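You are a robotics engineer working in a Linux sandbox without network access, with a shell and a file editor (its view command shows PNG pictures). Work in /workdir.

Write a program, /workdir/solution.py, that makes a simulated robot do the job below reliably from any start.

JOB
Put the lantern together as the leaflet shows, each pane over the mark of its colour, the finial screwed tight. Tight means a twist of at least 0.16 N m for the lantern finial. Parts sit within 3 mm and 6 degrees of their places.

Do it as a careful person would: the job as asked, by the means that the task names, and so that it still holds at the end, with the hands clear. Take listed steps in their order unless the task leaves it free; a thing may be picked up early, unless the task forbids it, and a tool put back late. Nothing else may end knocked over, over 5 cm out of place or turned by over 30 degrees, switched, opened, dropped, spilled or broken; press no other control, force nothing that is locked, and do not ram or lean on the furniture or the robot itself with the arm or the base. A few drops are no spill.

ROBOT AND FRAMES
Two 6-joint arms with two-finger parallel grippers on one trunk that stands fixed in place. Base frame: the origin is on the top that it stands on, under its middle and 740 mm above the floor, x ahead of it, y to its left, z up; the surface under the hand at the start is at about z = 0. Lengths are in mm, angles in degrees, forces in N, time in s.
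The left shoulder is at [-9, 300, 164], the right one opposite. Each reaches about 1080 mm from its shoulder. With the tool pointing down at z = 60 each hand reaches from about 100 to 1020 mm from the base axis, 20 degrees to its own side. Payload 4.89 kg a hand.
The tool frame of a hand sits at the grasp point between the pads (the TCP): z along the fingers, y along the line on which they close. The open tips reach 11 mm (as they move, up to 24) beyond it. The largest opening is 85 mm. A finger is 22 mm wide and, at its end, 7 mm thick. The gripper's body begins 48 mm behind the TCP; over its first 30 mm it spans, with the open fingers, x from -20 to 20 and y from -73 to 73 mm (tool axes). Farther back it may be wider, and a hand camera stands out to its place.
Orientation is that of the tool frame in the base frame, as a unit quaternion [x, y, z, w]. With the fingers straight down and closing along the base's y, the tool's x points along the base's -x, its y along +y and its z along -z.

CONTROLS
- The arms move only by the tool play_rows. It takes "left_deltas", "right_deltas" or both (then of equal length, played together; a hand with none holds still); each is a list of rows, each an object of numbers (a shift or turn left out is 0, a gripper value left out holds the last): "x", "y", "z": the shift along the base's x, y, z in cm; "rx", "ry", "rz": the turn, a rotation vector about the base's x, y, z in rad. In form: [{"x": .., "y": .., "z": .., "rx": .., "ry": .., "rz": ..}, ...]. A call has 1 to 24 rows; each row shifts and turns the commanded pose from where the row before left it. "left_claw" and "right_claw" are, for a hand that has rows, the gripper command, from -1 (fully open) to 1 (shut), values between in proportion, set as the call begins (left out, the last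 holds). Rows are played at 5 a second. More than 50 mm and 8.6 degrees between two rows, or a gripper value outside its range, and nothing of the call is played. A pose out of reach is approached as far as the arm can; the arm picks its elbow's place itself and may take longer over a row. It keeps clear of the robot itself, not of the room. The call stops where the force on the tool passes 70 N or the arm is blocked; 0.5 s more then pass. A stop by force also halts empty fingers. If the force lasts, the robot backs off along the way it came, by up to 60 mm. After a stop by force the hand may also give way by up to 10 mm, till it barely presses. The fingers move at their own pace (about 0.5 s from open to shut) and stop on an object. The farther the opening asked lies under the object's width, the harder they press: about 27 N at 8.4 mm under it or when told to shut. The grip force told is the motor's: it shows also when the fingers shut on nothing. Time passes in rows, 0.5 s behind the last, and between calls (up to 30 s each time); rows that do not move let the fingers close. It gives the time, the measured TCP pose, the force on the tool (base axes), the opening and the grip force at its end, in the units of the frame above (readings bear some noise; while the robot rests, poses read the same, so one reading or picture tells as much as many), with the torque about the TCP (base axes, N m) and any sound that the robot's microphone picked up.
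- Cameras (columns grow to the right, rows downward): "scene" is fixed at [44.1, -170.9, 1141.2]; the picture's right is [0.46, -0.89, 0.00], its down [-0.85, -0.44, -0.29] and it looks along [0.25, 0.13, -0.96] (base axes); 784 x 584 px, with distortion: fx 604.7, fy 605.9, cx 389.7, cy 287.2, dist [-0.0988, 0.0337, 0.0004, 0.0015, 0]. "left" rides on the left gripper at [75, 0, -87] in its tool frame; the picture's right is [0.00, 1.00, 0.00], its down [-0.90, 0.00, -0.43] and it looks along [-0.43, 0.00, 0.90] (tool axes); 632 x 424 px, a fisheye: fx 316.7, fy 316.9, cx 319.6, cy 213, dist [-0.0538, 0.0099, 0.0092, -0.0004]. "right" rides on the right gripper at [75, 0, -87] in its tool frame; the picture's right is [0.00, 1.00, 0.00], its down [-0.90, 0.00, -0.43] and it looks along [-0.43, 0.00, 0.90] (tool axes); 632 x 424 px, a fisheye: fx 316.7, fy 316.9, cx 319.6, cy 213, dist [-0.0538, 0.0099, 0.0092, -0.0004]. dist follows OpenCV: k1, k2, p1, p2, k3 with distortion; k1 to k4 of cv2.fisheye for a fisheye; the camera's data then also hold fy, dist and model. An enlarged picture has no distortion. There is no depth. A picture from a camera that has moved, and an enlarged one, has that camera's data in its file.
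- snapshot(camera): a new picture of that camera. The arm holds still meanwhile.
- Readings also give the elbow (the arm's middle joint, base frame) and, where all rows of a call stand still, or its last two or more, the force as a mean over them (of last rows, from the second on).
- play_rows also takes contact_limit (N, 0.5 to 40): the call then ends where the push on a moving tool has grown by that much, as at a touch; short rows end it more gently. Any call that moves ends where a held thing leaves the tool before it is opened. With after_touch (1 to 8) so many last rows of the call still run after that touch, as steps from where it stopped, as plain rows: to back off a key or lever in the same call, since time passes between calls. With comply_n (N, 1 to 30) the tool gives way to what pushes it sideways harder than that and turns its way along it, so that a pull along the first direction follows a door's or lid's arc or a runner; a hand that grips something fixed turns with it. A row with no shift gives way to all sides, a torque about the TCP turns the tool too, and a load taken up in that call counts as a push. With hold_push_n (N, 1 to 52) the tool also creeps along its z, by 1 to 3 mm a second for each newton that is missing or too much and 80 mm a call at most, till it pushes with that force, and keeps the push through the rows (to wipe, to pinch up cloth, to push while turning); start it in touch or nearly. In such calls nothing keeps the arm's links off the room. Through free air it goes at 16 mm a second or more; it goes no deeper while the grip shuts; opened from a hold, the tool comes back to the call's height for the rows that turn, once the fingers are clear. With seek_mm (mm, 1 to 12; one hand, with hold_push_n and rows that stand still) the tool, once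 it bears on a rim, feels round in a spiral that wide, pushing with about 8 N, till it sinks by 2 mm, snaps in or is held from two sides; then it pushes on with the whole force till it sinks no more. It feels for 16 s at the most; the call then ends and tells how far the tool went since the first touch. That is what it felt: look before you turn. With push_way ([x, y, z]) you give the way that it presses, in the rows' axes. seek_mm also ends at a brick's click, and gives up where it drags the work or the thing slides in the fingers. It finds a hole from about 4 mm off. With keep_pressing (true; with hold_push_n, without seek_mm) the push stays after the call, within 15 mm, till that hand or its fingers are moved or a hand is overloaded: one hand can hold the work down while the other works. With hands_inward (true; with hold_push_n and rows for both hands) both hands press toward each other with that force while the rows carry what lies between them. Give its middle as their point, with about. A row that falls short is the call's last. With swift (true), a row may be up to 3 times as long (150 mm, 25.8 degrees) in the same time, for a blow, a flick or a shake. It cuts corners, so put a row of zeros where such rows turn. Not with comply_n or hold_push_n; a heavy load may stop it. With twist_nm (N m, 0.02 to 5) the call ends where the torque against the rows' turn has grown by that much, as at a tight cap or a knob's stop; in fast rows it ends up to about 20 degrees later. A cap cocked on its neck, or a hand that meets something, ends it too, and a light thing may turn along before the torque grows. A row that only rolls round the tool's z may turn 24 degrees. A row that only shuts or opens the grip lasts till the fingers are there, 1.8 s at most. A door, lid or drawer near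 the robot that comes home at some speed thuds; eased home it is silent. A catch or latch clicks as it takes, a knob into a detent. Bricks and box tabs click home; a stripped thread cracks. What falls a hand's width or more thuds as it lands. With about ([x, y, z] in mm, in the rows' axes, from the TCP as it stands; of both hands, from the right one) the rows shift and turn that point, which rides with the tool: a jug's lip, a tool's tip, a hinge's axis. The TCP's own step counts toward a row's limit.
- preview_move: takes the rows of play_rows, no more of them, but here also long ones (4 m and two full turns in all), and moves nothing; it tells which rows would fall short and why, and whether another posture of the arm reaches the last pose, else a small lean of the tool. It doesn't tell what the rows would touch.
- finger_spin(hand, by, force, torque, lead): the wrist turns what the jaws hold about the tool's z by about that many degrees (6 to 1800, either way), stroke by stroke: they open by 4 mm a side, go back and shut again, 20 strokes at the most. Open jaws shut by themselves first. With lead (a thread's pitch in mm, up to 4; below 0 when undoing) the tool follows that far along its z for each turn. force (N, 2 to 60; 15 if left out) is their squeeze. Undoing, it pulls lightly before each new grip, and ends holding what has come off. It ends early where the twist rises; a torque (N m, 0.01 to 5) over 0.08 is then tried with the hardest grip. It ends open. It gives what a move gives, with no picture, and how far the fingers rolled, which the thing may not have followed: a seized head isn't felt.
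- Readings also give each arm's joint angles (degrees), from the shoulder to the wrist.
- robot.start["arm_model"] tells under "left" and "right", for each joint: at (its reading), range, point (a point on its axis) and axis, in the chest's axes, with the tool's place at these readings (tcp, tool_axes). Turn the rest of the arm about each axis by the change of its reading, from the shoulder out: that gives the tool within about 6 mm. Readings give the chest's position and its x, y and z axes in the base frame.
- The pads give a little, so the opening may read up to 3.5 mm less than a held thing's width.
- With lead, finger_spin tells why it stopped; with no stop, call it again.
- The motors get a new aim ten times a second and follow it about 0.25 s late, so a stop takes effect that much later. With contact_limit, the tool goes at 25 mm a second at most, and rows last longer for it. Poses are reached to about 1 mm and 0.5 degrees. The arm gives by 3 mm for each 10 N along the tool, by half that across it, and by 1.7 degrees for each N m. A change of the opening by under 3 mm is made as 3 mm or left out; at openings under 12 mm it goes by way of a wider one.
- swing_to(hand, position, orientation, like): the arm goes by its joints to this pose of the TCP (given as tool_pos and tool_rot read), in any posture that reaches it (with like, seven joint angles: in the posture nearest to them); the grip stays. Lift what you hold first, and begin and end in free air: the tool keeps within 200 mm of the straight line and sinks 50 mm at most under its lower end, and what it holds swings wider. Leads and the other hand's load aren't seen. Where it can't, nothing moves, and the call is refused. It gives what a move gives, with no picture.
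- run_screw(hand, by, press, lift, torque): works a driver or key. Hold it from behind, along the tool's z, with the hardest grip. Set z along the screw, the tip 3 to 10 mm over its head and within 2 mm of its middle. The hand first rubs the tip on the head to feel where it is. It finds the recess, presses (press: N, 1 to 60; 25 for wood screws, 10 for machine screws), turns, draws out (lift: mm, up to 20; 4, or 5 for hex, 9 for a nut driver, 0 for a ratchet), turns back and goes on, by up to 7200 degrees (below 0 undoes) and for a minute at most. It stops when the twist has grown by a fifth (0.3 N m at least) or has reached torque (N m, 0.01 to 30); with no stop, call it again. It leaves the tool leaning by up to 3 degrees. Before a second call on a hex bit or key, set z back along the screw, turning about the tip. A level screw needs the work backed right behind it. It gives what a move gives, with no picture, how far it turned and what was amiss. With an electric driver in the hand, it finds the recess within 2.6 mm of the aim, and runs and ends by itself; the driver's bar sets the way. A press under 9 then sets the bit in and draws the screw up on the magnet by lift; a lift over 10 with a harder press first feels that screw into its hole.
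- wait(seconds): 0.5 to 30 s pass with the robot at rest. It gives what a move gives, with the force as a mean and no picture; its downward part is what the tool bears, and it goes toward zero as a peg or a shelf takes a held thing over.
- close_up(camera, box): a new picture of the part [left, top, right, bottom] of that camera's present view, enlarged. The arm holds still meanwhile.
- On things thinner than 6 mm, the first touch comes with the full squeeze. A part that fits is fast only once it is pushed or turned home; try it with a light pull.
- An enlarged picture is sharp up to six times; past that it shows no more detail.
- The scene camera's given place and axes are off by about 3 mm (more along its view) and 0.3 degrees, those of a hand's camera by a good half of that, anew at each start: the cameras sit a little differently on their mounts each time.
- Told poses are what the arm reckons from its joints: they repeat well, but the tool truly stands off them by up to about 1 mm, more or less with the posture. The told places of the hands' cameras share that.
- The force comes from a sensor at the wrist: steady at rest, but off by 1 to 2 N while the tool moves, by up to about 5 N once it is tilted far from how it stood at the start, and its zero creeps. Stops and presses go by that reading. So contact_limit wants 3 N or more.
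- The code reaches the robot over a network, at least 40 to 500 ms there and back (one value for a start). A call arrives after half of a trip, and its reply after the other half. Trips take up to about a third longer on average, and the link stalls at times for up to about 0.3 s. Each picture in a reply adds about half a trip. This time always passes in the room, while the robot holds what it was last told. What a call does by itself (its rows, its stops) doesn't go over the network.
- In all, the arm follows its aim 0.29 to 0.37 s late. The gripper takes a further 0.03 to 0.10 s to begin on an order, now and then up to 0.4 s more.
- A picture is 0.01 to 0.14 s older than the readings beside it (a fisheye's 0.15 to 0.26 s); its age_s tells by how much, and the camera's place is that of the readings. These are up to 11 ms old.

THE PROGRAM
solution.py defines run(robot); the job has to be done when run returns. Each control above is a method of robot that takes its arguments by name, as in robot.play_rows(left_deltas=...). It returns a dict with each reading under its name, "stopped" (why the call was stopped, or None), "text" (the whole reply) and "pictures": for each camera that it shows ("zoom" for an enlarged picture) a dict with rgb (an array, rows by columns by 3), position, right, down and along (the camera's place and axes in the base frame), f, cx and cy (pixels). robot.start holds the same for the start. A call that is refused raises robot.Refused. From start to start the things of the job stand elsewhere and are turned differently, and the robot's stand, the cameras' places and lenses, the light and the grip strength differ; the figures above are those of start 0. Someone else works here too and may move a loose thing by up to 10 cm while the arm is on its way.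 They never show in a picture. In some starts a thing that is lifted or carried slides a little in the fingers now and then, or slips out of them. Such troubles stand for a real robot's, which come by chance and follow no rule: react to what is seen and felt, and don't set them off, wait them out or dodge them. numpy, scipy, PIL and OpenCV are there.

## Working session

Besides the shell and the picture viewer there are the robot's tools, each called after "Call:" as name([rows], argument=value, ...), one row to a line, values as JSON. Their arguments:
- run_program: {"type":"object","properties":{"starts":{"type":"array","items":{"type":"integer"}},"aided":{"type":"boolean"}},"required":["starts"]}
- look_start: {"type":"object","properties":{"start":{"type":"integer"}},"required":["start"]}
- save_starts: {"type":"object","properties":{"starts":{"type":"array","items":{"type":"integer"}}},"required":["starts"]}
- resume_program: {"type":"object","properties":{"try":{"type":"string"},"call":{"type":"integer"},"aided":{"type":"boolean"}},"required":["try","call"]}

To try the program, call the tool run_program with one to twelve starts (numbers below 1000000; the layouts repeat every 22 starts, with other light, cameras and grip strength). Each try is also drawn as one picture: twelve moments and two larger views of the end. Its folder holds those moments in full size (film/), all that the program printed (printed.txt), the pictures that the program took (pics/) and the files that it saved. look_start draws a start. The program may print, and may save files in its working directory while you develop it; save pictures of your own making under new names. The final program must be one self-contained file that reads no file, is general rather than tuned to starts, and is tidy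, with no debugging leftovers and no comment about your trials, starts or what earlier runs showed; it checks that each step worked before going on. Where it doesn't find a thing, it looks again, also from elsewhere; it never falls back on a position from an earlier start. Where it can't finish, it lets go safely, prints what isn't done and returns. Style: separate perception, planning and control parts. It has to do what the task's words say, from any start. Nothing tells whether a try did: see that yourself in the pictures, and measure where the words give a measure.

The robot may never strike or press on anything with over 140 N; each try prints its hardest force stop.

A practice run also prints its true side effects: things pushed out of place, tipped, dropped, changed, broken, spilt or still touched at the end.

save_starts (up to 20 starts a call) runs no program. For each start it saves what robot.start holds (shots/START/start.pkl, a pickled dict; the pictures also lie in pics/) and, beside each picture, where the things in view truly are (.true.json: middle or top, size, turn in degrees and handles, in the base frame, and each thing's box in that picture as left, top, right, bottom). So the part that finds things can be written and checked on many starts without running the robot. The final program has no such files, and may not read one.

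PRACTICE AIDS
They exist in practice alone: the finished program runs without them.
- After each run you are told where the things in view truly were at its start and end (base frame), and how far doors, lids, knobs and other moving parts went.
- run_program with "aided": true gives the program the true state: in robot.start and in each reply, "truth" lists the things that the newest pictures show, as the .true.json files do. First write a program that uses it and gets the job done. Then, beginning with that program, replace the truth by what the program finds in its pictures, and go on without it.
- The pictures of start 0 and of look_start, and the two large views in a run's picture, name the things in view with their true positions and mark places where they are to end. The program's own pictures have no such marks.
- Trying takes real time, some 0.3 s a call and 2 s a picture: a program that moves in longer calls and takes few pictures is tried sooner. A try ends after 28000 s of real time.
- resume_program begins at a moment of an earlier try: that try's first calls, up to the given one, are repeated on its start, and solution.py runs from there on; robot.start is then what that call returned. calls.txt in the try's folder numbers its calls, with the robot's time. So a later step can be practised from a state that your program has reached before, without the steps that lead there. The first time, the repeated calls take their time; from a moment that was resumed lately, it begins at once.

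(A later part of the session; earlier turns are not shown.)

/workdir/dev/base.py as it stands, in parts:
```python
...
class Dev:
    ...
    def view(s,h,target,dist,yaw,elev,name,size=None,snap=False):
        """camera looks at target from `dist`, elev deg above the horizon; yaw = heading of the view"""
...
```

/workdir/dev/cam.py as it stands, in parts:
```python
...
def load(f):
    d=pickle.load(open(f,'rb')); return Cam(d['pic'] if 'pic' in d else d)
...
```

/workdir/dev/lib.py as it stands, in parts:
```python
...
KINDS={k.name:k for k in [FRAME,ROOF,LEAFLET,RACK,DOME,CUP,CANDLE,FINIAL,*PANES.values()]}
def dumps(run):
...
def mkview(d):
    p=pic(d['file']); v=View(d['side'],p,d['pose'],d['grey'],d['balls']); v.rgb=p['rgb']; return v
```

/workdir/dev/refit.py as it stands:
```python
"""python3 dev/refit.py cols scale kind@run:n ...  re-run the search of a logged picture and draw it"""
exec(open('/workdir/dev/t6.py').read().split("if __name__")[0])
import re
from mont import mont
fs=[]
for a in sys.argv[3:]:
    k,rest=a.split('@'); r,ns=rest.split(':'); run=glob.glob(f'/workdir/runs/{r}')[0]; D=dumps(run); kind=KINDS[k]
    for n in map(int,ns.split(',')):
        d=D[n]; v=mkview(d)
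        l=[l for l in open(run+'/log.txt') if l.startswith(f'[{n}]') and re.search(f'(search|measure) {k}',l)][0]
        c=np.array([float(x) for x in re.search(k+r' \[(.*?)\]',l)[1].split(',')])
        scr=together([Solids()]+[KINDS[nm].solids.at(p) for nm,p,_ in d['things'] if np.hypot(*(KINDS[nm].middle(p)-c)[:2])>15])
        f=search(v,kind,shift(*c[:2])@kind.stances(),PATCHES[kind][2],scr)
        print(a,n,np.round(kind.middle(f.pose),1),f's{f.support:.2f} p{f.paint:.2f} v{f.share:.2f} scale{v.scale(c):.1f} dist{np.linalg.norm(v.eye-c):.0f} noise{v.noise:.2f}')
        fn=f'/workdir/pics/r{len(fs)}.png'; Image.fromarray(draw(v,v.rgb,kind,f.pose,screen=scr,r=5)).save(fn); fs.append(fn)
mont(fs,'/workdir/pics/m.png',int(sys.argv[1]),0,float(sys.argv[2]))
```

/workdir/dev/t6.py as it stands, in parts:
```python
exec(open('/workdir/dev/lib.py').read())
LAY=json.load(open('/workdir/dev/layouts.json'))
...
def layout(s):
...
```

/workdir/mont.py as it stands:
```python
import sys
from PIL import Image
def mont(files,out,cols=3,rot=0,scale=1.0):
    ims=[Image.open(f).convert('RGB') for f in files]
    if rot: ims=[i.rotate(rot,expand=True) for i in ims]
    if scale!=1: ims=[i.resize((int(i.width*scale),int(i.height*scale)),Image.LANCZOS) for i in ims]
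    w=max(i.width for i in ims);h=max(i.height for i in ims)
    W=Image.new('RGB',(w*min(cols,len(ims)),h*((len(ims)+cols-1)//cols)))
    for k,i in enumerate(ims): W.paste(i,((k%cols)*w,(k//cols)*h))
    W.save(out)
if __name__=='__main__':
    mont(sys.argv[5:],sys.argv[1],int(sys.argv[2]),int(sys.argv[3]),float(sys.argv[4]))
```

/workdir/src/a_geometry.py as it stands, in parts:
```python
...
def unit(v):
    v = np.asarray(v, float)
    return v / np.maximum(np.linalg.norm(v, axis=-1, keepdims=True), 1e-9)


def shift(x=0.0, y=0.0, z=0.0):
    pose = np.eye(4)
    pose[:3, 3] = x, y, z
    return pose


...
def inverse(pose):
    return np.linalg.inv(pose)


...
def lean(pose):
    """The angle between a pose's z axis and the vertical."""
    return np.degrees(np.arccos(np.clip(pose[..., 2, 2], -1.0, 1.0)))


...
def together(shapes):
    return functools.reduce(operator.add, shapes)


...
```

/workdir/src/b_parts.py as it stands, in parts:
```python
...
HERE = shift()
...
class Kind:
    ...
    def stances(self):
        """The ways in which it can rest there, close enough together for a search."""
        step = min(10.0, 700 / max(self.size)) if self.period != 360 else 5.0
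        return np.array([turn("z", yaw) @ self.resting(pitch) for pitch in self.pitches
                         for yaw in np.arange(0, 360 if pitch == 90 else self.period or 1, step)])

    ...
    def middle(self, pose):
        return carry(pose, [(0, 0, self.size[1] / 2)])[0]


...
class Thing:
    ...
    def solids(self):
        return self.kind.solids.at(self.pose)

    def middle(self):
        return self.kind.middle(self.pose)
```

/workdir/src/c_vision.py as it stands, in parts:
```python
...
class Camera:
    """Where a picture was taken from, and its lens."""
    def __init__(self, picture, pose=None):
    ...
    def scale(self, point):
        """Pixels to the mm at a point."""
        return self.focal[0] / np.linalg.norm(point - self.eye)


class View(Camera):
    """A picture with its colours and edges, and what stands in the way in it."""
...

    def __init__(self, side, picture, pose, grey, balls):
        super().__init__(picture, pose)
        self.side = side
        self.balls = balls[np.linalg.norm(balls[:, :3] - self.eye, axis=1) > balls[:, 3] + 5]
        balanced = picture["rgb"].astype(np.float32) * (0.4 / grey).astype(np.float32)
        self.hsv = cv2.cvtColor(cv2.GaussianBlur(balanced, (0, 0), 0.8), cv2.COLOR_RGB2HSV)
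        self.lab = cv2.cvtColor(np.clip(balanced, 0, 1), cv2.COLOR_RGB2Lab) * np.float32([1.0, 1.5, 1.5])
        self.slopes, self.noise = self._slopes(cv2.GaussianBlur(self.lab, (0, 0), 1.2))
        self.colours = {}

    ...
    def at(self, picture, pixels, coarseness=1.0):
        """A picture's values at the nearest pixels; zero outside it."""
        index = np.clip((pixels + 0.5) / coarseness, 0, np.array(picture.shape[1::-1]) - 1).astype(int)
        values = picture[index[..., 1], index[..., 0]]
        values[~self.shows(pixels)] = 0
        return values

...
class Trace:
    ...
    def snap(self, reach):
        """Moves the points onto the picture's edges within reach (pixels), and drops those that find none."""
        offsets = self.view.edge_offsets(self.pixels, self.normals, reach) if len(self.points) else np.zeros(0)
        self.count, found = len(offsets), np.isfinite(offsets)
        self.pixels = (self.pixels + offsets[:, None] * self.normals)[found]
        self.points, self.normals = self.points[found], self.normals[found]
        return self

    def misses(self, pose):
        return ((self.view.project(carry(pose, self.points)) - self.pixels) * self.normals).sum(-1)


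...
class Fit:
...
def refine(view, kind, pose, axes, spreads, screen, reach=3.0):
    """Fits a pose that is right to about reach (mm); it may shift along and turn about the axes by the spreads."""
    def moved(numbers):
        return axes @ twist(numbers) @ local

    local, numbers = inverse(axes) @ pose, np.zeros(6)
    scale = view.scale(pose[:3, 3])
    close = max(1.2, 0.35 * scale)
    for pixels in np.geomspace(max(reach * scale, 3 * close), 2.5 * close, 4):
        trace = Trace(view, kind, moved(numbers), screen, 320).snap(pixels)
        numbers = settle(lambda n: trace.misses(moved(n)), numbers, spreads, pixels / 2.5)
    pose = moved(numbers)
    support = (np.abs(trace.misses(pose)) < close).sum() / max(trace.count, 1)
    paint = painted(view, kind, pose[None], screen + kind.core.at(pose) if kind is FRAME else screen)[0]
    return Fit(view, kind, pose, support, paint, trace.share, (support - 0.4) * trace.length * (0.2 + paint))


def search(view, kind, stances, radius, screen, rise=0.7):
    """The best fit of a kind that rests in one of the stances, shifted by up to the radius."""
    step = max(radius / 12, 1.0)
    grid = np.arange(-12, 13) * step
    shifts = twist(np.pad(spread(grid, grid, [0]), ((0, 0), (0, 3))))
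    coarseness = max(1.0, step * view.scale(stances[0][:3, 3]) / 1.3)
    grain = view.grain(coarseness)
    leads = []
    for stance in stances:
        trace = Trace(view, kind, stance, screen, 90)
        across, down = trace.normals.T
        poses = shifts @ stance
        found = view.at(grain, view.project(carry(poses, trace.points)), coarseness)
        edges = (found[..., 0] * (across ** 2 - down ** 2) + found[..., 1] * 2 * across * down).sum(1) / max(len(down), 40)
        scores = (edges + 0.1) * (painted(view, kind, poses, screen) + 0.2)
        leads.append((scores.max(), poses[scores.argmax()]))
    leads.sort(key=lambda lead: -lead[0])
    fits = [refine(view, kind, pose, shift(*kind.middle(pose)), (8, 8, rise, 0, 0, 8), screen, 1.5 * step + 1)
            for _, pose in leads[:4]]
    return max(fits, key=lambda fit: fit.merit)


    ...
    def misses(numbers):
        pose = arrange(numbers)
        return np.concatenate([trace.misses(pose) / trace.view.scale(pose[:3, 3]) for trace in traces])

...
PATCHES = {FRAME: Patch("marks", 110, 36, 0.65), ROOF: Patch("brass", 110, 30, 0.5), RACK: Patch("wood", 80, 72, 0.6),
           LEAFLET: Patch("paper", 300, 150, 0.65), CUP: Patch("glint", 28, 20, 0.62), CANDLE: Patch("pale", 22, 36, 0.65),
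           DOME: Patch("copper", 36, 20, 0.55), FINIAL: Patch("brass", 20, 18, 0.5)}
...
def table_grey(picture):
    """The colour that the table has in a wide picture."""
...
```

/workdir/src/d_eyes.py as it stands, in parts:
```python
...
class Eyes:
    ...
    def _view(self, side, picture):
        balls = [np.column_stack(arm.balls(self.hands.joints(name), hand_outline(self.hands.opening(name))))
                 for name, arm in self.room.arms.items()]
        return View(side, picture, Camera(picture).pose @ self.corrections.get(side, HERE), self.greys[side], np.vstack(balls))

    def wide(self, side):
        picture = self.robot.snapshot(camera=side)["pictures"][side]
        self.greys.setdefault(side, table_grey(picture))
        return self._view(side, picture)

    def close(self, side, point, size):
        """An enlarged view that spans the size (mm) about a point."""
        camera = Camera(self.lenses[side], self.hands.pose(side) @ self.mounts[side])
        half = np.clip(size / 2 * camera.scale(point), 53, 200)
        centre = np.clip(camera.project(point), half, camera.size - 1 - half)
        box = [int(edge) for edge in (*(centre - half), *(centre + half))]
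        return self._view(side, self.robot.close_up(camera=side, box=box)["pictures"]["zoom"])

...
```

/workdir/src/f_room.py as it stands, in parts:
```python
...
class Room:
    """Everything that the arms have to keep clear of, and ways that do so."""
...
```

```bash
cd /workdir && grep "frame\|calib" runs/032_start181/log.txt | head -40 | cut -c1-150; python3 dev/refit.py 3 0.7 cup@032_start188:57,160 frame@032_start181:52,55 roof@032_start177:7 rack@032_start181:32
```

```text
[8]   search frame [289.7, 84.2, 57.5] yaw85.2 lean0.0 s0.94 p1.00 v0.79 m592 GOOD pic8 err[2.7, -0.8, -0.5] T(yaw-95 tilt0)
[50]   search frame [285.4, 88.0, 58.4] yaw85.3 lean0.0 s0.36 p1.00 v1.00 m-41 bad pic50 err[-1.6, 3.0, 0.4] T(yaw-95 tilt0)
[50]   measure frame [285.4, 88.0, 58.4] yaw85.3 lean0.0 s0.36 p1.00 v1.00 m-41 bad pic50 err[-1.6, 3.0, 0.4] T(yaw-95 tilt0)
[52]   search frame [285.0, 88.8, 58.5] yaw85.4 lean0.0 s0.34 p1.00 v1.00 m-63 bad pic52 err[-2.0, 3.8, 0.5] T(yaw-95 tilt0)
[55]   search frame [287.2, 82.6, 58.2] yaw86.3 lean0.0 s0.33 p0.79 v0.97 m-58 bad pic55 err[0.2, -2.4, 0.2] T(yaw-95 tilt0)
[55]   measure frame [287.2, 82.6, 58.2] yaw86.3 lean0.0 s0.33 p0.79 v0.97 m-58 bad pic55 err[0.2, -2.4, 0.2] T(yaw-95 tilt0)
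[57]   search frame [286.5, 84.7, 58.4] yaw85.3 lean0.0 s0.36 p0.79 v0.97 m-30 bad pic57 err[-0.5, -0.3, 0.4] T(yaw-95 tilt0)
[60]   search frame [288.8, 87.5, 58.4] yaw85.5 lean0.0 s0.35 p1.00 v1.00 m-54 bad pic60 err[1.8, 2.5, 0.4] T(yaw-95 tilt0)
[60]   measure frame [288.8, 87.5, 58.4] yaw85.5 lean0.0 s0.35 p1.00 v1.00 m-54 bad pic60 err[1.8, 2.5, 0.4] T(yaw-95 tilt0)
[62]   search frame [288.8, 87.5, 58.5] yaw85.5 lean0.0 s0.34 p1.00 v0.99 m-64 bad pic62 err[1.8, 2.5, 0.5] T(yaw-95 tilt0)
[65]   search frame [286.6, 90.0, 58.3] yaw84.7 lean0.0 s0.36 p0.84 v1.00 m-38 bad pic65 err[-0.4, 5.0, 0.3] T(yaw-95 tilt0)
[65]   measure frame [286.6, 90.0, 58.3] yaw84.7 lean0.0 s0.36 p0.84 v1.00 m-38 bad pic65 err[-0.4, 5.0, 0.3] T(yaw-95 tilt0)
[67]   search frame [287.1, 89.0, 58.3] yaw85.3 lean0.0 s0.32 p0.83 v1.00 m-72 bad pic67 err[0.1, 4.0, 0.3] T(yaw-95 tilt0)
[71]   search frame [288.1, 84.4, 58.2] yaw86.3 lean0.0 s0.50 p0.17 v0.47 m14 bad pic71 err[1.1, -0.6, 0.2] T(yaw-95 tilt0)
[71]   measure frame [288.1, 84.4, 58.2] yaw86.3 lean0.0 s0.50 p0.17 v0.47 m14 bad pic71 err[1.1, -0.6, 0.2] T(yaw-95 tilt0)
[73]   search frame [288.0, 84.3, 58.1] yaw86.3 lean0.0 s0.51 p0.17 v0.46 m14 bad pic73 err[1.0, -0.7, 0.1] T(yaw-95 tilt0)
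[74]   search frame [53.4, 5.7, 58.1] yaw15.9 lean0.0 s0.14 p0.00 v0.41 m-13 bad pic74 err[-233.6, -79.3, 0.1] T(yaw-95 tilt0)
[78]   search frame [283.0, 85.8, 58.6] yaw85.4 lean0.0 s0.65 p1.00 v0.70 m171 GOOD pic78 err[-4.0, 0.8, 0.6] T(yaw-95 tilt0)
[78]   measure frame [283.0, 85.8, 58.6] yaw85.4 lean0.0 s0.65 p1.00 v0.70 m171 GOOD pic78 err[-4.0, 0.8, 0.6] T(yaw-95 tilt0)
[81]   search frame [284.5, 89.1, 58.3] yaw85.8 lean0.0 s0.41 p0.61 v0.74 m2 bad pic81 err[-2.5, 4.1, 0.3] T(yaw-95 tilt0)
[81]   measure frame [284.5, 89.1, 58.3] yaw85.8 lean0.0 s0.41 p0.61 v0.74 m2 bad pic81 err[-2.5, 4.1, 0.3] T(yaw-95 tilt0)
[83]   search frame [284.4, 88.5, 58.3] yaw85.3 lean0.0 s0.44 p0.64 v0.72 m18 bad pic83 err[-2.6, 3.5, 0.3] T(yaw-95 tilt0)
[87]   search frame [290.8, 85.5, 58.6] yaw85.0 lean0.0 s0.58 p0.84 v0.52 m62 GOOD pic87 err[3.8, 0.5, 0.6] T(yaw-95 tilt0)
[87]   measure frame [290.8, 85.5, 58.6] yaw85.0 lean0.0 s0.58 p0.84 v0.52 m62 GOOD pic87 err[3.8, 0.5, 0.6] T(yaw-95 tilt0)
[90]   search frame [289.1, 86.4, 58.3] yaw85.2 lean0.0 s0.59 p0.97 v0.66 m113 GOOD pic90 err[2.1, 1.4, 0.3] T(yaw-95 tilt0)
[90]   measure frame [289.1, 86.4, 58.3] yaw85.2 lean0.0 s0.59 p0.97 v0.66 m113 GOOD pic90 err[2.1, 1.4, 0.3] T(yaw-95 tilt0)
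[90] calibration [-1.93, -0.79, 6.56, 0.05, -0.16, -0.05] [286.3, 86.2, 0.1]
[94]   search frame [288.2, 85.0, 56.8] yaw85.3 lean0.0 s0.68 p1.00 v0.98 m274 GOOD pic94 err[1.2, -0.0, -1.2] T(yaw-95 tilt0)
[94]   measure frame [288.2, 85.0, 56.8] yaw85.3 lean0.0 s0.68 p1.00 v0.98 m274 GOOD pic94 err[1.2, -0.0, -1.2] T(yaw-95 tilt0)
[98]   measure frame [285.2, 83.7, 56.6] yaw85.2 lean0.0 s0.87 p1.00 v0.98 m384 GOOD pic98 err[-1.8, -1.3, -1.4] T(yaw-95 tilt0)
[102]   measure frame [287.5, 83.1, 56.4] yaw85.3 lean0.0 s0.89 p1.00 v0.98 m484 GOOD pic102 err[0.5, -1.9, -1.6] T(yaw-95 tilt0)
[102] calibration [-0.65, -0.23, -4.69, -0.01, -0.01, 0.04] [286.8, 84.4, -0.3]
[131] SURVEY leaflet [605.0, 186.0]; roof [362.0, 526.0]; frame [287.0, 84.0]; rack [335.0, -119.0]; yellow pane [349.0, -48.0]; red pane [340.0, -96.
[141]   measure frame [286.9, 84.3, 57.7] yaw85.2 lean0.0 s0.96 p1.00 v0.85 m404 GOOD pic141 err[-0.1, -0.7, -0.3] T(yaw-95 tilt0)
[161]   measure frame [286.0, 86.0, 57.8] yaw85.4 lean0.0 s0.98 p1.00 v0.90 m524 GOOD pic161 err[-1.0, 1.0, -0.2] T(yaw-95 tilt0)
[183]   measure frame [286.1, 86.3, 57.9] yaw85.4 lean0.0 s0.96 p1.00 v0.87 m456 GOOD pic183 err[-0.9, 1.3, -0.1] T(yaw-95 tilt0)
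[207]   measure frame [286.5, 84.1, 57.8] yaw85.2 lean0.0 s0.97 p1.00 v0.86 m499 GOOD pic207 err[-0.5, -0.9, -0.2] T(yaw-95 tilt0)
[237]   measure frame [286.9, 83.6, 57.8] yaw85.7 lean0.0 s0.96 p1.00 v0.77 m443 GOOD pic237 err[-0.1, -1.4, -0.2] T(yaw-94 tilt0)
[258]   measure frame [286.4, 83.8, 57.8] yaw85.7 lean0.0 s0.94 p1.00 v0.78 m312 GOOD pic258 err[-0.6, -1.2, -0.2] T(yaw-94 tilt0)
[279]   measure frame [286.5, 83.8, 57.7] yaw85.7 lean0.0 s0.98 p1.00 v0.75 m437 GOOD pic279 err[-0.5, -1.2, -0.3] T(yaw-94 tilt0)
cup@032_start188:57,160 57 [  74.7 -686.7   18. ] s0.68 p1.00 v1.00 scale0.6 dist560 noise0.54
cup@032_start188:57,160 160 [  59.3 -668.8   18. ] s0.58 p0.98 v1.00 scale8.7 dist152 noise0.42
frame@032_start181:52,55 52 [285.   88.8  58.5] s0.34 p1.00 v1.00 scale2.5 dist246 noise1.48
frame@032_start181:52,55 55 [287.4  83.4  58.4] s0.35 p0.80 v0.97 scale2.3 dist248 noise1.52
roof@032_start177:7 7 [268.5 371.3  60.9] s0.60 p0.99 v0.66 scale1.9 dist509 noise1.00
rack@032_start181:32 32 [208.2 305.9  14.2] s0.42 p0.62 v1.00 scale1.1 dist621 noise1.47
```

View /workdir/pics/m.png

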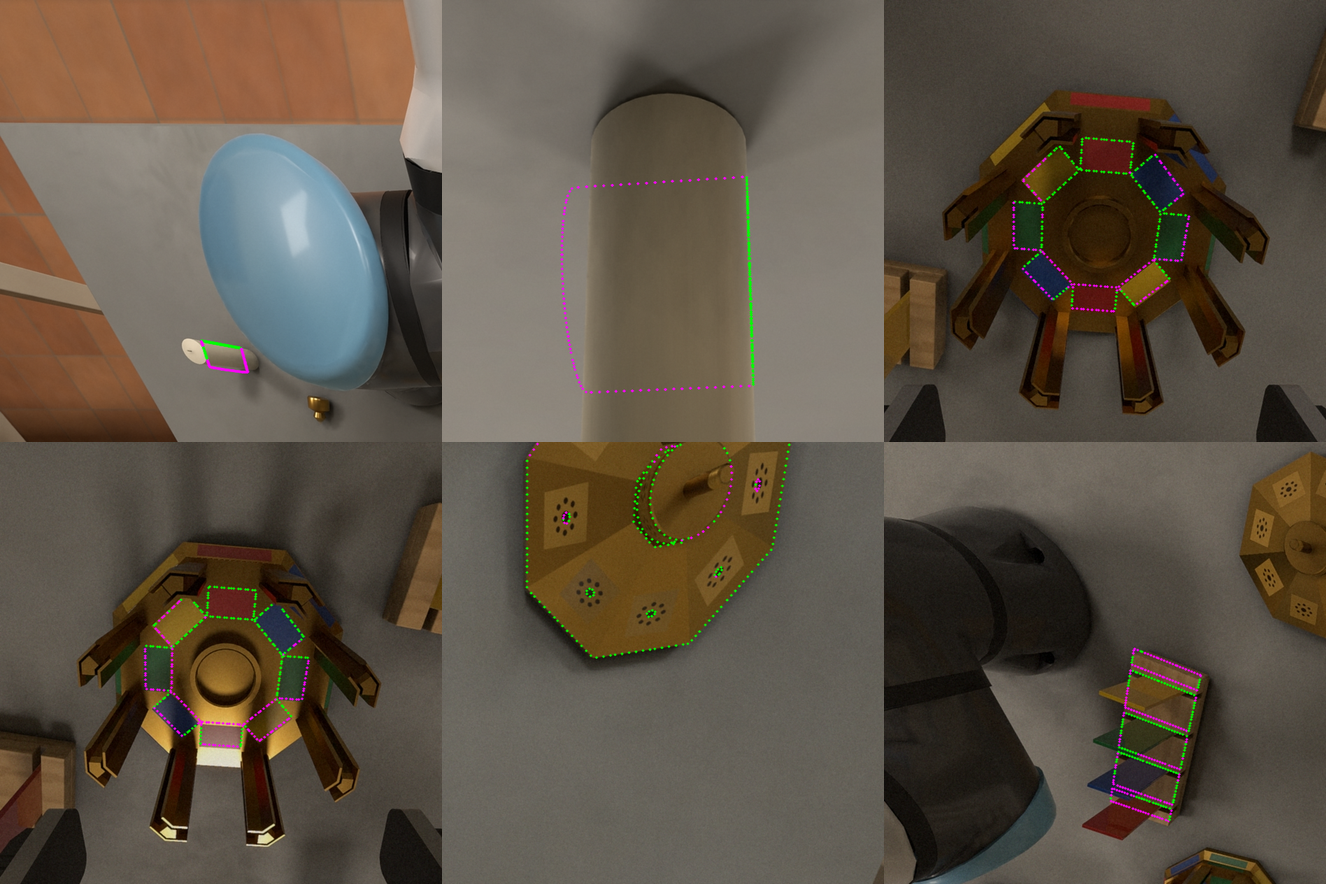

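```bash
cd /workdir && cp -r src /tmp/src_bak1 && python3 - <<'EOF'
p='src/c_vision.py'; s=open(p).read()
s=s.replace('''    def __init__(self, side, picture, pose, grey, balls):
        super().__init__(picture, pose)
        self.side = side
''','''    def __init__(self, side, picture, correction, grey, balls):
        super().__init__(picture)
        self.side, self.calibrated = side, correction is not None
        self.pose = self.pose @ correction if self.calibrated else self.pose
''')
s=s.replace('''        self.count, found = len(offsets), np.isfinite(offsets)
        self.pixels = (self.pixels + offsets[:, None] * self.normals)[found]
        self.points, self.normals = self.points[found], self.normals[found]
        return self
''','''        found = np.isfinite(offsets)
        self.weights = self._weights()[found]
        self.pixels = (self.pixels + offsets[:, None] * self.normals)[found]
        self.points, self.normals = self.points[found], self.normals[found]
        return self

    def _weights(self):
        """Shares of the points that give the same weight to each of eight sectors round their middle."""
        if len(self.pixels) < 8:
            return np.zeros(len(self.pixels))
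        across, along = np.linalg.svd(self.pixels - self.pixels.mean(0), full_matrices=False)[0].T
        sectors = np.round(np.arctan2(across, along) / np.pi * 4).astype(int) % 8
        weights = 1 / (np.bincount(sectors) + 3)[sectors]
        return weights / weights.sum()
''')
s=s.replace("support = (np.abs(trace.misses(pose)) < close).sum() / max(trace.count, 1)","support = trace.weights[np.abs(trace.misses(pose)) < close].sum()")
s=s.replace("def search(view, kind, stances, radius, screen, rise=0.7):","def search(view, kind, stances, radius, screen):")
s=s.replace('''    fits = [refine(view, kind, pose, shift(*kind.middle(pose)), (8, 8, rise, 0, 0, 8), screen, 1.5 * step + 1)
            for _, pose in leads[:4]]''','''    spreads = (8, 8, 0.7 if view.calibrated else 4, 0, 0, 8)
    fits = [refine(view, kind, pose, shift(*kind.middle(pose)), spreads, screen, 1.5 * step + 1) for _, pose in leads[:4]]''')
open(p,'w').write(s)
p='src/d_eyes.py'; s=open(p).read()
s=s.replace("View(side, picture, Camera(picture).pose @ self.corrections.get(side, HERE), self.greys[side]","View(side, picture, self.corrections.get(side), self.greys[side]")
s=s.replace("        self.greys.setdefault(side, table_grey(picture))\n","        if side not in self.greys:\n            self.greys[side] = table_grey(picture)\n")
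open(p,'w').write(s)
p='dev/lib.py'; s=open(p).read()
s=s.replace("v=View(d['side'],p,d['pose'],d['grey'],d['balls']);","c=inverse(Camera(p).pose)@d['pose']; v=View(d['side'],p,c if np.abs(c-HERE).max()>1e-4 else None,d['grey'],d['balls']);")
open(p,'w').write(s)
EOF
cat > dev/research.py <<'EOF'
"""re-run logged survey searches offline: python3 dev/research.py out.pkl runs..."""
exec(open('/workdir/dev/t6.py').read().split("if __name__")[0])
import re
out=[]
for run in sys.argv[2:]:
    s=int(run.split('start')[1]); T=layout(s); D=dumps(run)
    for l in open(run+'/log.txt'):
        if 'SURVEY' in l: break
        m=re.match(r'\[(\d+)\]   search (\w+) \[(.*?)\] .* s([\d.]+) p([\d.]+) v([\d.]+)',l)
        if not m or float(m[4])<.3 or float(m[5])<.3 or float(m[6])<.3: continue
        kind=KINDS[m[2]]; d=D[int(m[1])]; v=mkview(d); c=np.array([float(x) for x in m[3].split(',')])
        scr=together([Room(pickle.load(open('/workdir/shots/0/start.pkl','rb'))).trunk]+[KINDS[nm].solids.at(p) for nm,p,_ in d['things'] if not(nm==m[2] and np.hypot(*(KINDS[nm].middle(p)-c)[:2])<15)])
        f=search(v,kind,shift(*c[:2])@kind.stances(),PATCHES[kind][2],scr); c=kind.middle(f.pose)
        e=min(np.hypot(*(t.middle()-c)[:2]) for t in T if t.kind is kind)
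        out.append((m[2],e<(20 if m[2]=='leaflet' else 9),round(f.support,2),float(m[4]),round(f.paint,2),round(f.share,2),f'{s}:{m[1]}',round(lean(f.pose)),round(float(c[2]-kind.size[1]/2),1)))
pickle.dump(out,open(sys.argv[1],'wb'))
EOF
cat > dev/rsum.py <<'EOF'
import pickle,sys,numpy as np
R=sum((pickle.load(open(f,'rb')) for f in sys.argv[1:]),[])
f=lambda r:f"{r[2]:.2f}({r[3]:.2f})p{r[4]:.1f}v{r[5]:.2f}@{r[6]}l{r[7]}"
for k in sorted({r[0] for r in R}):
    T=sorted([r for r in R if r[0]==k and r[1]],key=lambda r:r[2]); F=sorted([r for r in R if r[0]==k and not r[1] and r[4]>.4],key=lambda r:-r[2])
    print(k,'TRUE',len(T),'med',np.median([r[2] for r in T]),' '.join(map(f,T[:6])),'z',np.percentile([r[8] for r in T],[0,100])); print('    FALSE',len(F),' '.join(map(f,F[:7])))
EOF
(python3 dev/research.py /tmp/a.pkl runs/031_* runs/032_start18[3-4] & python3 dev/research.py /tmp/b.pkl runs/032_start177 runs/032_start18[168]; wait) && python3 dev/rsum.py /tmp/a.pkl /tmp/b.pkl; python3 dev/t14.py
```

```text
candle TRUE 14 med 0.865 0.77(0.80)p1.0v1.00@184:54l0 0.78(0.81)p1.0v1.00@29:59l0 0.78(0.81)p1.0v1.00@186:57l0 0.79(0.82)p1.0v1.00@32:83l0 0.79(0.82)p1.0v1.00@54:66l0 0.80(0.83)p1.0v1.00@177:59l0 z [0.  0.3]
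    FALSE 11 0.67(0.55)p1.0v0.24@188:79l90 0.58(0.72)p1.0v0.43@188:123l90 0.54(0.70)p0.8v0.38@188:97l90 0.51(0.45)p1.0v0.54@188:89l90 0.42(0.33)p0.9v0.92@188:74l90 0.41(0.41)p1.0v0.98@188:151l90 0.40(0.31)p1.0v0.44@188:66l0
cup TRUE 9 med 0.71 0.62(0.64)p1.0v1.00@186:65l0 0.64(0.66)p1.0v1.00@29:68l0 0.65(0.67)p1.0v1.00@32:95l0 0.70(0.72)p1.0v1.00@54:76l0 0.71(0.73)p1.0v1.00@183:64l0 0.74(0.72)p1.0v1.00@26:47l0 z [-0.1  0. ]
    FALSE 16 0.74(0.78)p1.0v0.79@188:57l90 0.57(0.51)p1.0v0.42@186:59l90 0.56(0.54)p1.0v0.46@29:61l90 0.54(0.40)p0.7v0.33@32:88l90 0.51(0.47)p1.0v0.64@54:70l90 0.51(0.42)p1.0v0.53@181:120l90 0.50(0.62)p1.0v0.42@183:60l90
dome TRUE 13 med 0.54 0.46(0.59)p1.0v1.00@186:56l0 0.49(0.61)p1.0v1.00@32:82l0 0.50(0.62)p1.0v1.00@29:58l0 0.50(0.63)p1.0v1.00@184:53l0 0.51(0.62)p1.0v1.00@183:55l0 0.51(0.67)p1.0v0.83@188:50l0 z [0.  0.2]
    FALSE 0 
finial TRUE 18 med 0.63 0.50(0.53)p0.9v1.00@26:57l90 0.50(0.50)p0.9v0.96@26:72l90 0.50(0.47)p0.9v1.00@177:66l90 0.52(0.49)p0.8v1.00@26:61l90 0.55(0.52)p1.0v1.00@184:55l90 0.56(0.55)p1.0v0.90@177:70l90 z [-7.  -6.8]
    FALSE 0 
frame TRUE 34 med 0.97 0.84(0.58)p0.9v0.52@181:87l0 0.91(0.59)p1.0v0.67@181:90l0 0.92(0.65)p1.0v0.71@181:78l0 0.92(0.41)p0.6v0.72@181:81l0 0.92(0.44)p0.6v0.72@181:83l0 0.93(0.95)p1.0v0.73@26:7l0 z [-4.4  6.9]
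    FALSE 0 
leaflet TRUE 10 med 0.97 0.91(1.00)p0.7v0.89@183:6l0 0.92(0.92)p0.6v0.90@29:8l0 0.93(1.00)p0.7v0.84@32:6l0 0.96(1.00)p0.7v0.80@186:6l0 0.97(0.96)p0.6v0.80@54:8l0 0.97(0.83)p0.6v0.92@181:6l0 z [-4.8  2.2]
    FALSE 0 
rack TRUE 39 med 0.75 0.30(0.30)p0.7v1.00@181:15l0 0.46(0.44)p0.6v1.00@181:32l0 0.56(0.60)p1.0v0.94@181:48l0 0.60(0.44)p0.5v1.00@54:22l0 0.63(0.56)p0.9v0.82@181:41l0 0.65(0.64)p0.5v1.00@184:12l0 z [-4.8  6. ]
    FALSE 1 0.31(0.31)p0.4v1.00@183:10l0
roof TRUE 25 med 0.8 0.57(0.59)p0.7v0.71@54:62l0 0.63(0.62)p0.8v0.94@32:79l0 0.63(0.64)p0.7v0.70@186:53l0 0.71(0.57)p0.9v0.87@32:28l0 0.72(0.30)p0.8v0.92@186:7l0 0.76(0.75)p1.0v0.94@183:17l0 z [-2.6  5.2]
    FALSE 1 0.30(0.30)p0.7v0.95@29:10l0
38.54742884635925
present support [0.68 0.72 0.8  0.85] paint [0.3  0.67 0.75 0.98]
blue as blue s0.72 p0.87 v0.88 x7.6 t0.4 fo0.00 026_start13:228/2
blue as blue s0.71 p0.96 v0.88 x-8.1 t0.3 fo0.00 /026_start9:261/1
green as green s0.73 p0.33 v0.70 x0.4 t-0.3 fo0.72 031_start32:76/2
yellow as yellow s0.77 p0.30 v0.68 x0.9 t0.2 fo0.79 031_start32:76/3
absent support [0.24 0.29 0.68 0.8 ]
None as green s0.19 p0.50 v0.81 x-0.2 t4.1 fo0.48 026_start13:186/0
None as blue s0.13 p0.33 v0.80 x6.6 t-4.3 fo0.49 /026_start4:190/3
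None as red s0.72 p0.00 v1.00 x-0.2 t0.5 fo0.01 /026_start4:211/0
None as red s0.80 p0.00 v1.00 x-0.2 t-0.5 fo0.01 /026_start4:214/3
None as red s0.52 p0.00 v0.77 x9.9 t4.2 fo0.09 /026_start4:220/2
None as red s0.56 p0.00 v0.77 x-5.7 t4.7 fo0.10 /026_start4:223/2
None as red s0.72 p0.00 v1.00 x0.1 t0.7 fo0.02 /026_start4:233/0
None as yellow s0.73 p0.00 v1.00 x-0.2 t0.7 fo0.02 /026_start4:298/0
None as blue s0.31 p0.29 v0.26 x-2.2 t-4.5 fo0.53 /026_start4:298/3
None as red s0.53 p0.00 v0.77 x-10.3 t4.9 fo0.11 /026_start4:300/2
None as yellow s0.24 p0.44 v0.79 x-8.2 t-3.5 fo0.48 /026_start9:237/0
```

```bash
cd /workdir && grep -h "measure dome" runs/032_*/log.txt | cut -c1-120; grep "measure dome" runs/032_*/log.txt | cut -d: -f1; python3 - <<'EOF'
exec(open('/workdir/dev/lib.py').read())
import glob
rows=[]
for run in ['runs/032_start188']:
    D=dumps(run)
    for n,d in D.items():
        p=json.load(open(d['file'][:-4]+'.json'))
        if p.get('model')!='fisheye':
            ang=np.degrees(np.arccos(np.clip(np.dot(p['along'],d['tool'][:3,:3]@np.array([-.43,0,.9])/.9974),-1,1)))
            rows.append((round(ang),round(p['f']),round(p['cx']),round(p['cy'])))
print(sorted(rows))
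EOF
```

```text
[341]   measure dome [38.0, -543.1, 17.1] yaw-0.2 lean0.0 s0.80 p0.96 v1.00 m123 GOOD pic341 err[-0.0, 0.9, 0.1] T(yaw40
[357]   measure dome [430.0, -339.6, 17.3] yaw-0.7 lean0.0 s0.80 p0.96 v1.00 m119 GOOD pic357 err[0.0, 2.4, 0.3] T(yaw13
[380]   measure dome [299.1, -389.2, 17.6] yaw0.1 lean0.0 s0.78 p0.92 v1.00 m110 GOOD pic380 err[-0.9, 0.8, 0.6] T(yaw-7
[373]   measure dome [415.8, -205.6, 17.3] yaw0.6 lean0.0 s0.77 p0.92 v1.00 m107 GOOD pic373 err[-0.2, 0.4, 0.3] T(yaw17
[325]   measure dome [479.1, -442.1, 17.4] yaw0.1 lean0.0 s0.84 p1.00 v1.00 m136 GOOD pic325 err[0.1, 0.9, 0.4] T(yaw-11
[322]   measure dome [416.7, -225.7, 17.1] yaw0.5 lean0.0 s0.85 p1.00 v1.00 m132 GOOD pic322 err[-0.3, 0.3, 0.1] T(yaw-3
runs/032_start177/log.txt
runs/032_start177/log.txt
runs/032_start181/log.txt
runs/032_start183/log.txt
runs/032_start184/log.txt
runs/032_start186/log.txt
[(0, 307, 658, -26), (0, 312, 669, 669), (0, 328, -72, 704), (0, 339, 726, -94), (0, 342, 733, 733), (0, 348, 746, -114), (0, 563, -84, 658), (0, 564, 812, 697), (0, 568, 328, 440), (0, 573, 315, 429), (0, 573, 320, 469), (0, 577, 308, 428), (0, 577, 316, 428), (0, 577, 320, 463), (0, 579, 300, 424), (0, 580, 318, 428), (0, 580, 327, 464), (0, 582, 324, 460), (0, 636, 1136, 504), (0, 644, 1165, 216), (0, 670, 1185, 331), (0, 671, 1014, 526), (0, 691, 74, 669), (0, 696, -506, 525), (0, 697, 1126, 558), (0, 705, -551, 374), (0, 706, -551, 261), (0, 711, -555, 280), (0, 717, -559, 332), (0, 718, -498, 555), (0, 730, -528, 160), (0, 733, 1018, 849), (0, 736, -476, 617), (0, 744, 316, 483), (0, 747, 594, 502), (0, 747, 1106, 626), (0, 750, -536, 177), (0, 769, 311, 666), (0, 793, -461, 668), (0, 867, -385, 763), (0, 871, 1016, 865), (0, 889, 1068, 733), (0, 925, 742, 892), (0, 933, -462, 662),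 (0, 951, 1148, 510), (0, 978, 1123, 56), (0, 1074, 732, 994), (0, 1184, 678, -406), (0, 1187, -461, 99), (0, 1201, 954, 859), (0, 1231, -501, 316), (0, 1231, 1052, 32), (0, 1232, 1048, 22), (0, 1239, 585, -425), (0, 1242, -415, 26), (0, 1262, 538, -433), (0, 1262, 538, -433), (0, 1288, -346, 726), (0, 1294, 168, -445), (0, 1295, 402, 946), (0, 1303, 439, -448), (0, 1312, 224, -450), (0, 1327, 324, 686), (0, 1406, 860, -210), (0, 1413, 135, 857), (0, 1478, -331, 483), (0, 1505, 792, -182), (0, 1556, 803, -82), (0, 1595, 181, -239), (0, 1755, 247, -45), (0, 1757, 571, 447), (0, 1760, 322, 140), (0, 1788, 258, 29), (1, 366, -153, 785), (1, 829, 1102, 648), (1, 833, 1069, 733), (1, 970, -425, 746), (1, 1297, 1038, 63), (1, 1309, 6, -380), (1, 1658, 670, -79)]
```

```bash
cd /workdir && python3 - <<'EOF'
p='src/c_vision.py'; s=open(p).read()
s=s.replace('''        return self.focal[0] / np.linalg.norm(point - self.eye)
''','''        way = point - self.eye
        return self.focal[0] / max(way @ self.pose[:3, 2] if self.fisheye is None else np.linalg.norm(way), 20.0)
''')
open(p,'w').write(s)
p='src/d_eyes.py'; s=open(p).read()
s=s.replace('''        half = np.clip(size / 2 * camera.scale(point), 53, 200)
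''','''        half = np.clip(size / 2 * camera.scale(point), 53 * max(unit(point - camera.eye) @ camera.pose[:3, 2], 0.5), 200)
''')
open(p,'w').write(s)
EOF
python3 dev/refit.py 3 0.7 dome@032_start177:341,357 dome@032_start183:373,55 dome@032_start186:322,56
```

```text
dome@032_start177:341,357 341 [  38.  -543.1   17.1] s0.82 p0.96 v1.00 scale7.2 dist204 noise0.97
dome@032_start177:341,357 357 [ 430.  -339.6   17.3] s0.76 p0.96 v1.00 scale7.1 dist182 noise0.97
dome@032_start183:373,55 373 [ 415.8 -205.6   17.3] s0.72 p0.92 v1.00 scale7.1 dist182 noise0.42
dome@032_start183:373,55 55 [ 415.8 -203.7   17.1] s0.52 p0.97 v1.00 scale3.5 dist502 noise0.38
dome@032_start186:322,56 322 [ 416.7 -225.7   17.1] s0.82 p0.92 v1.00 scale7.2 dist182 noise0.43
dome@032_start186:322,56 56 [ 417.9 -226.4   17. ] s0.46 p1.00 v1.00 scale3.6 dist496 noise0.51
```

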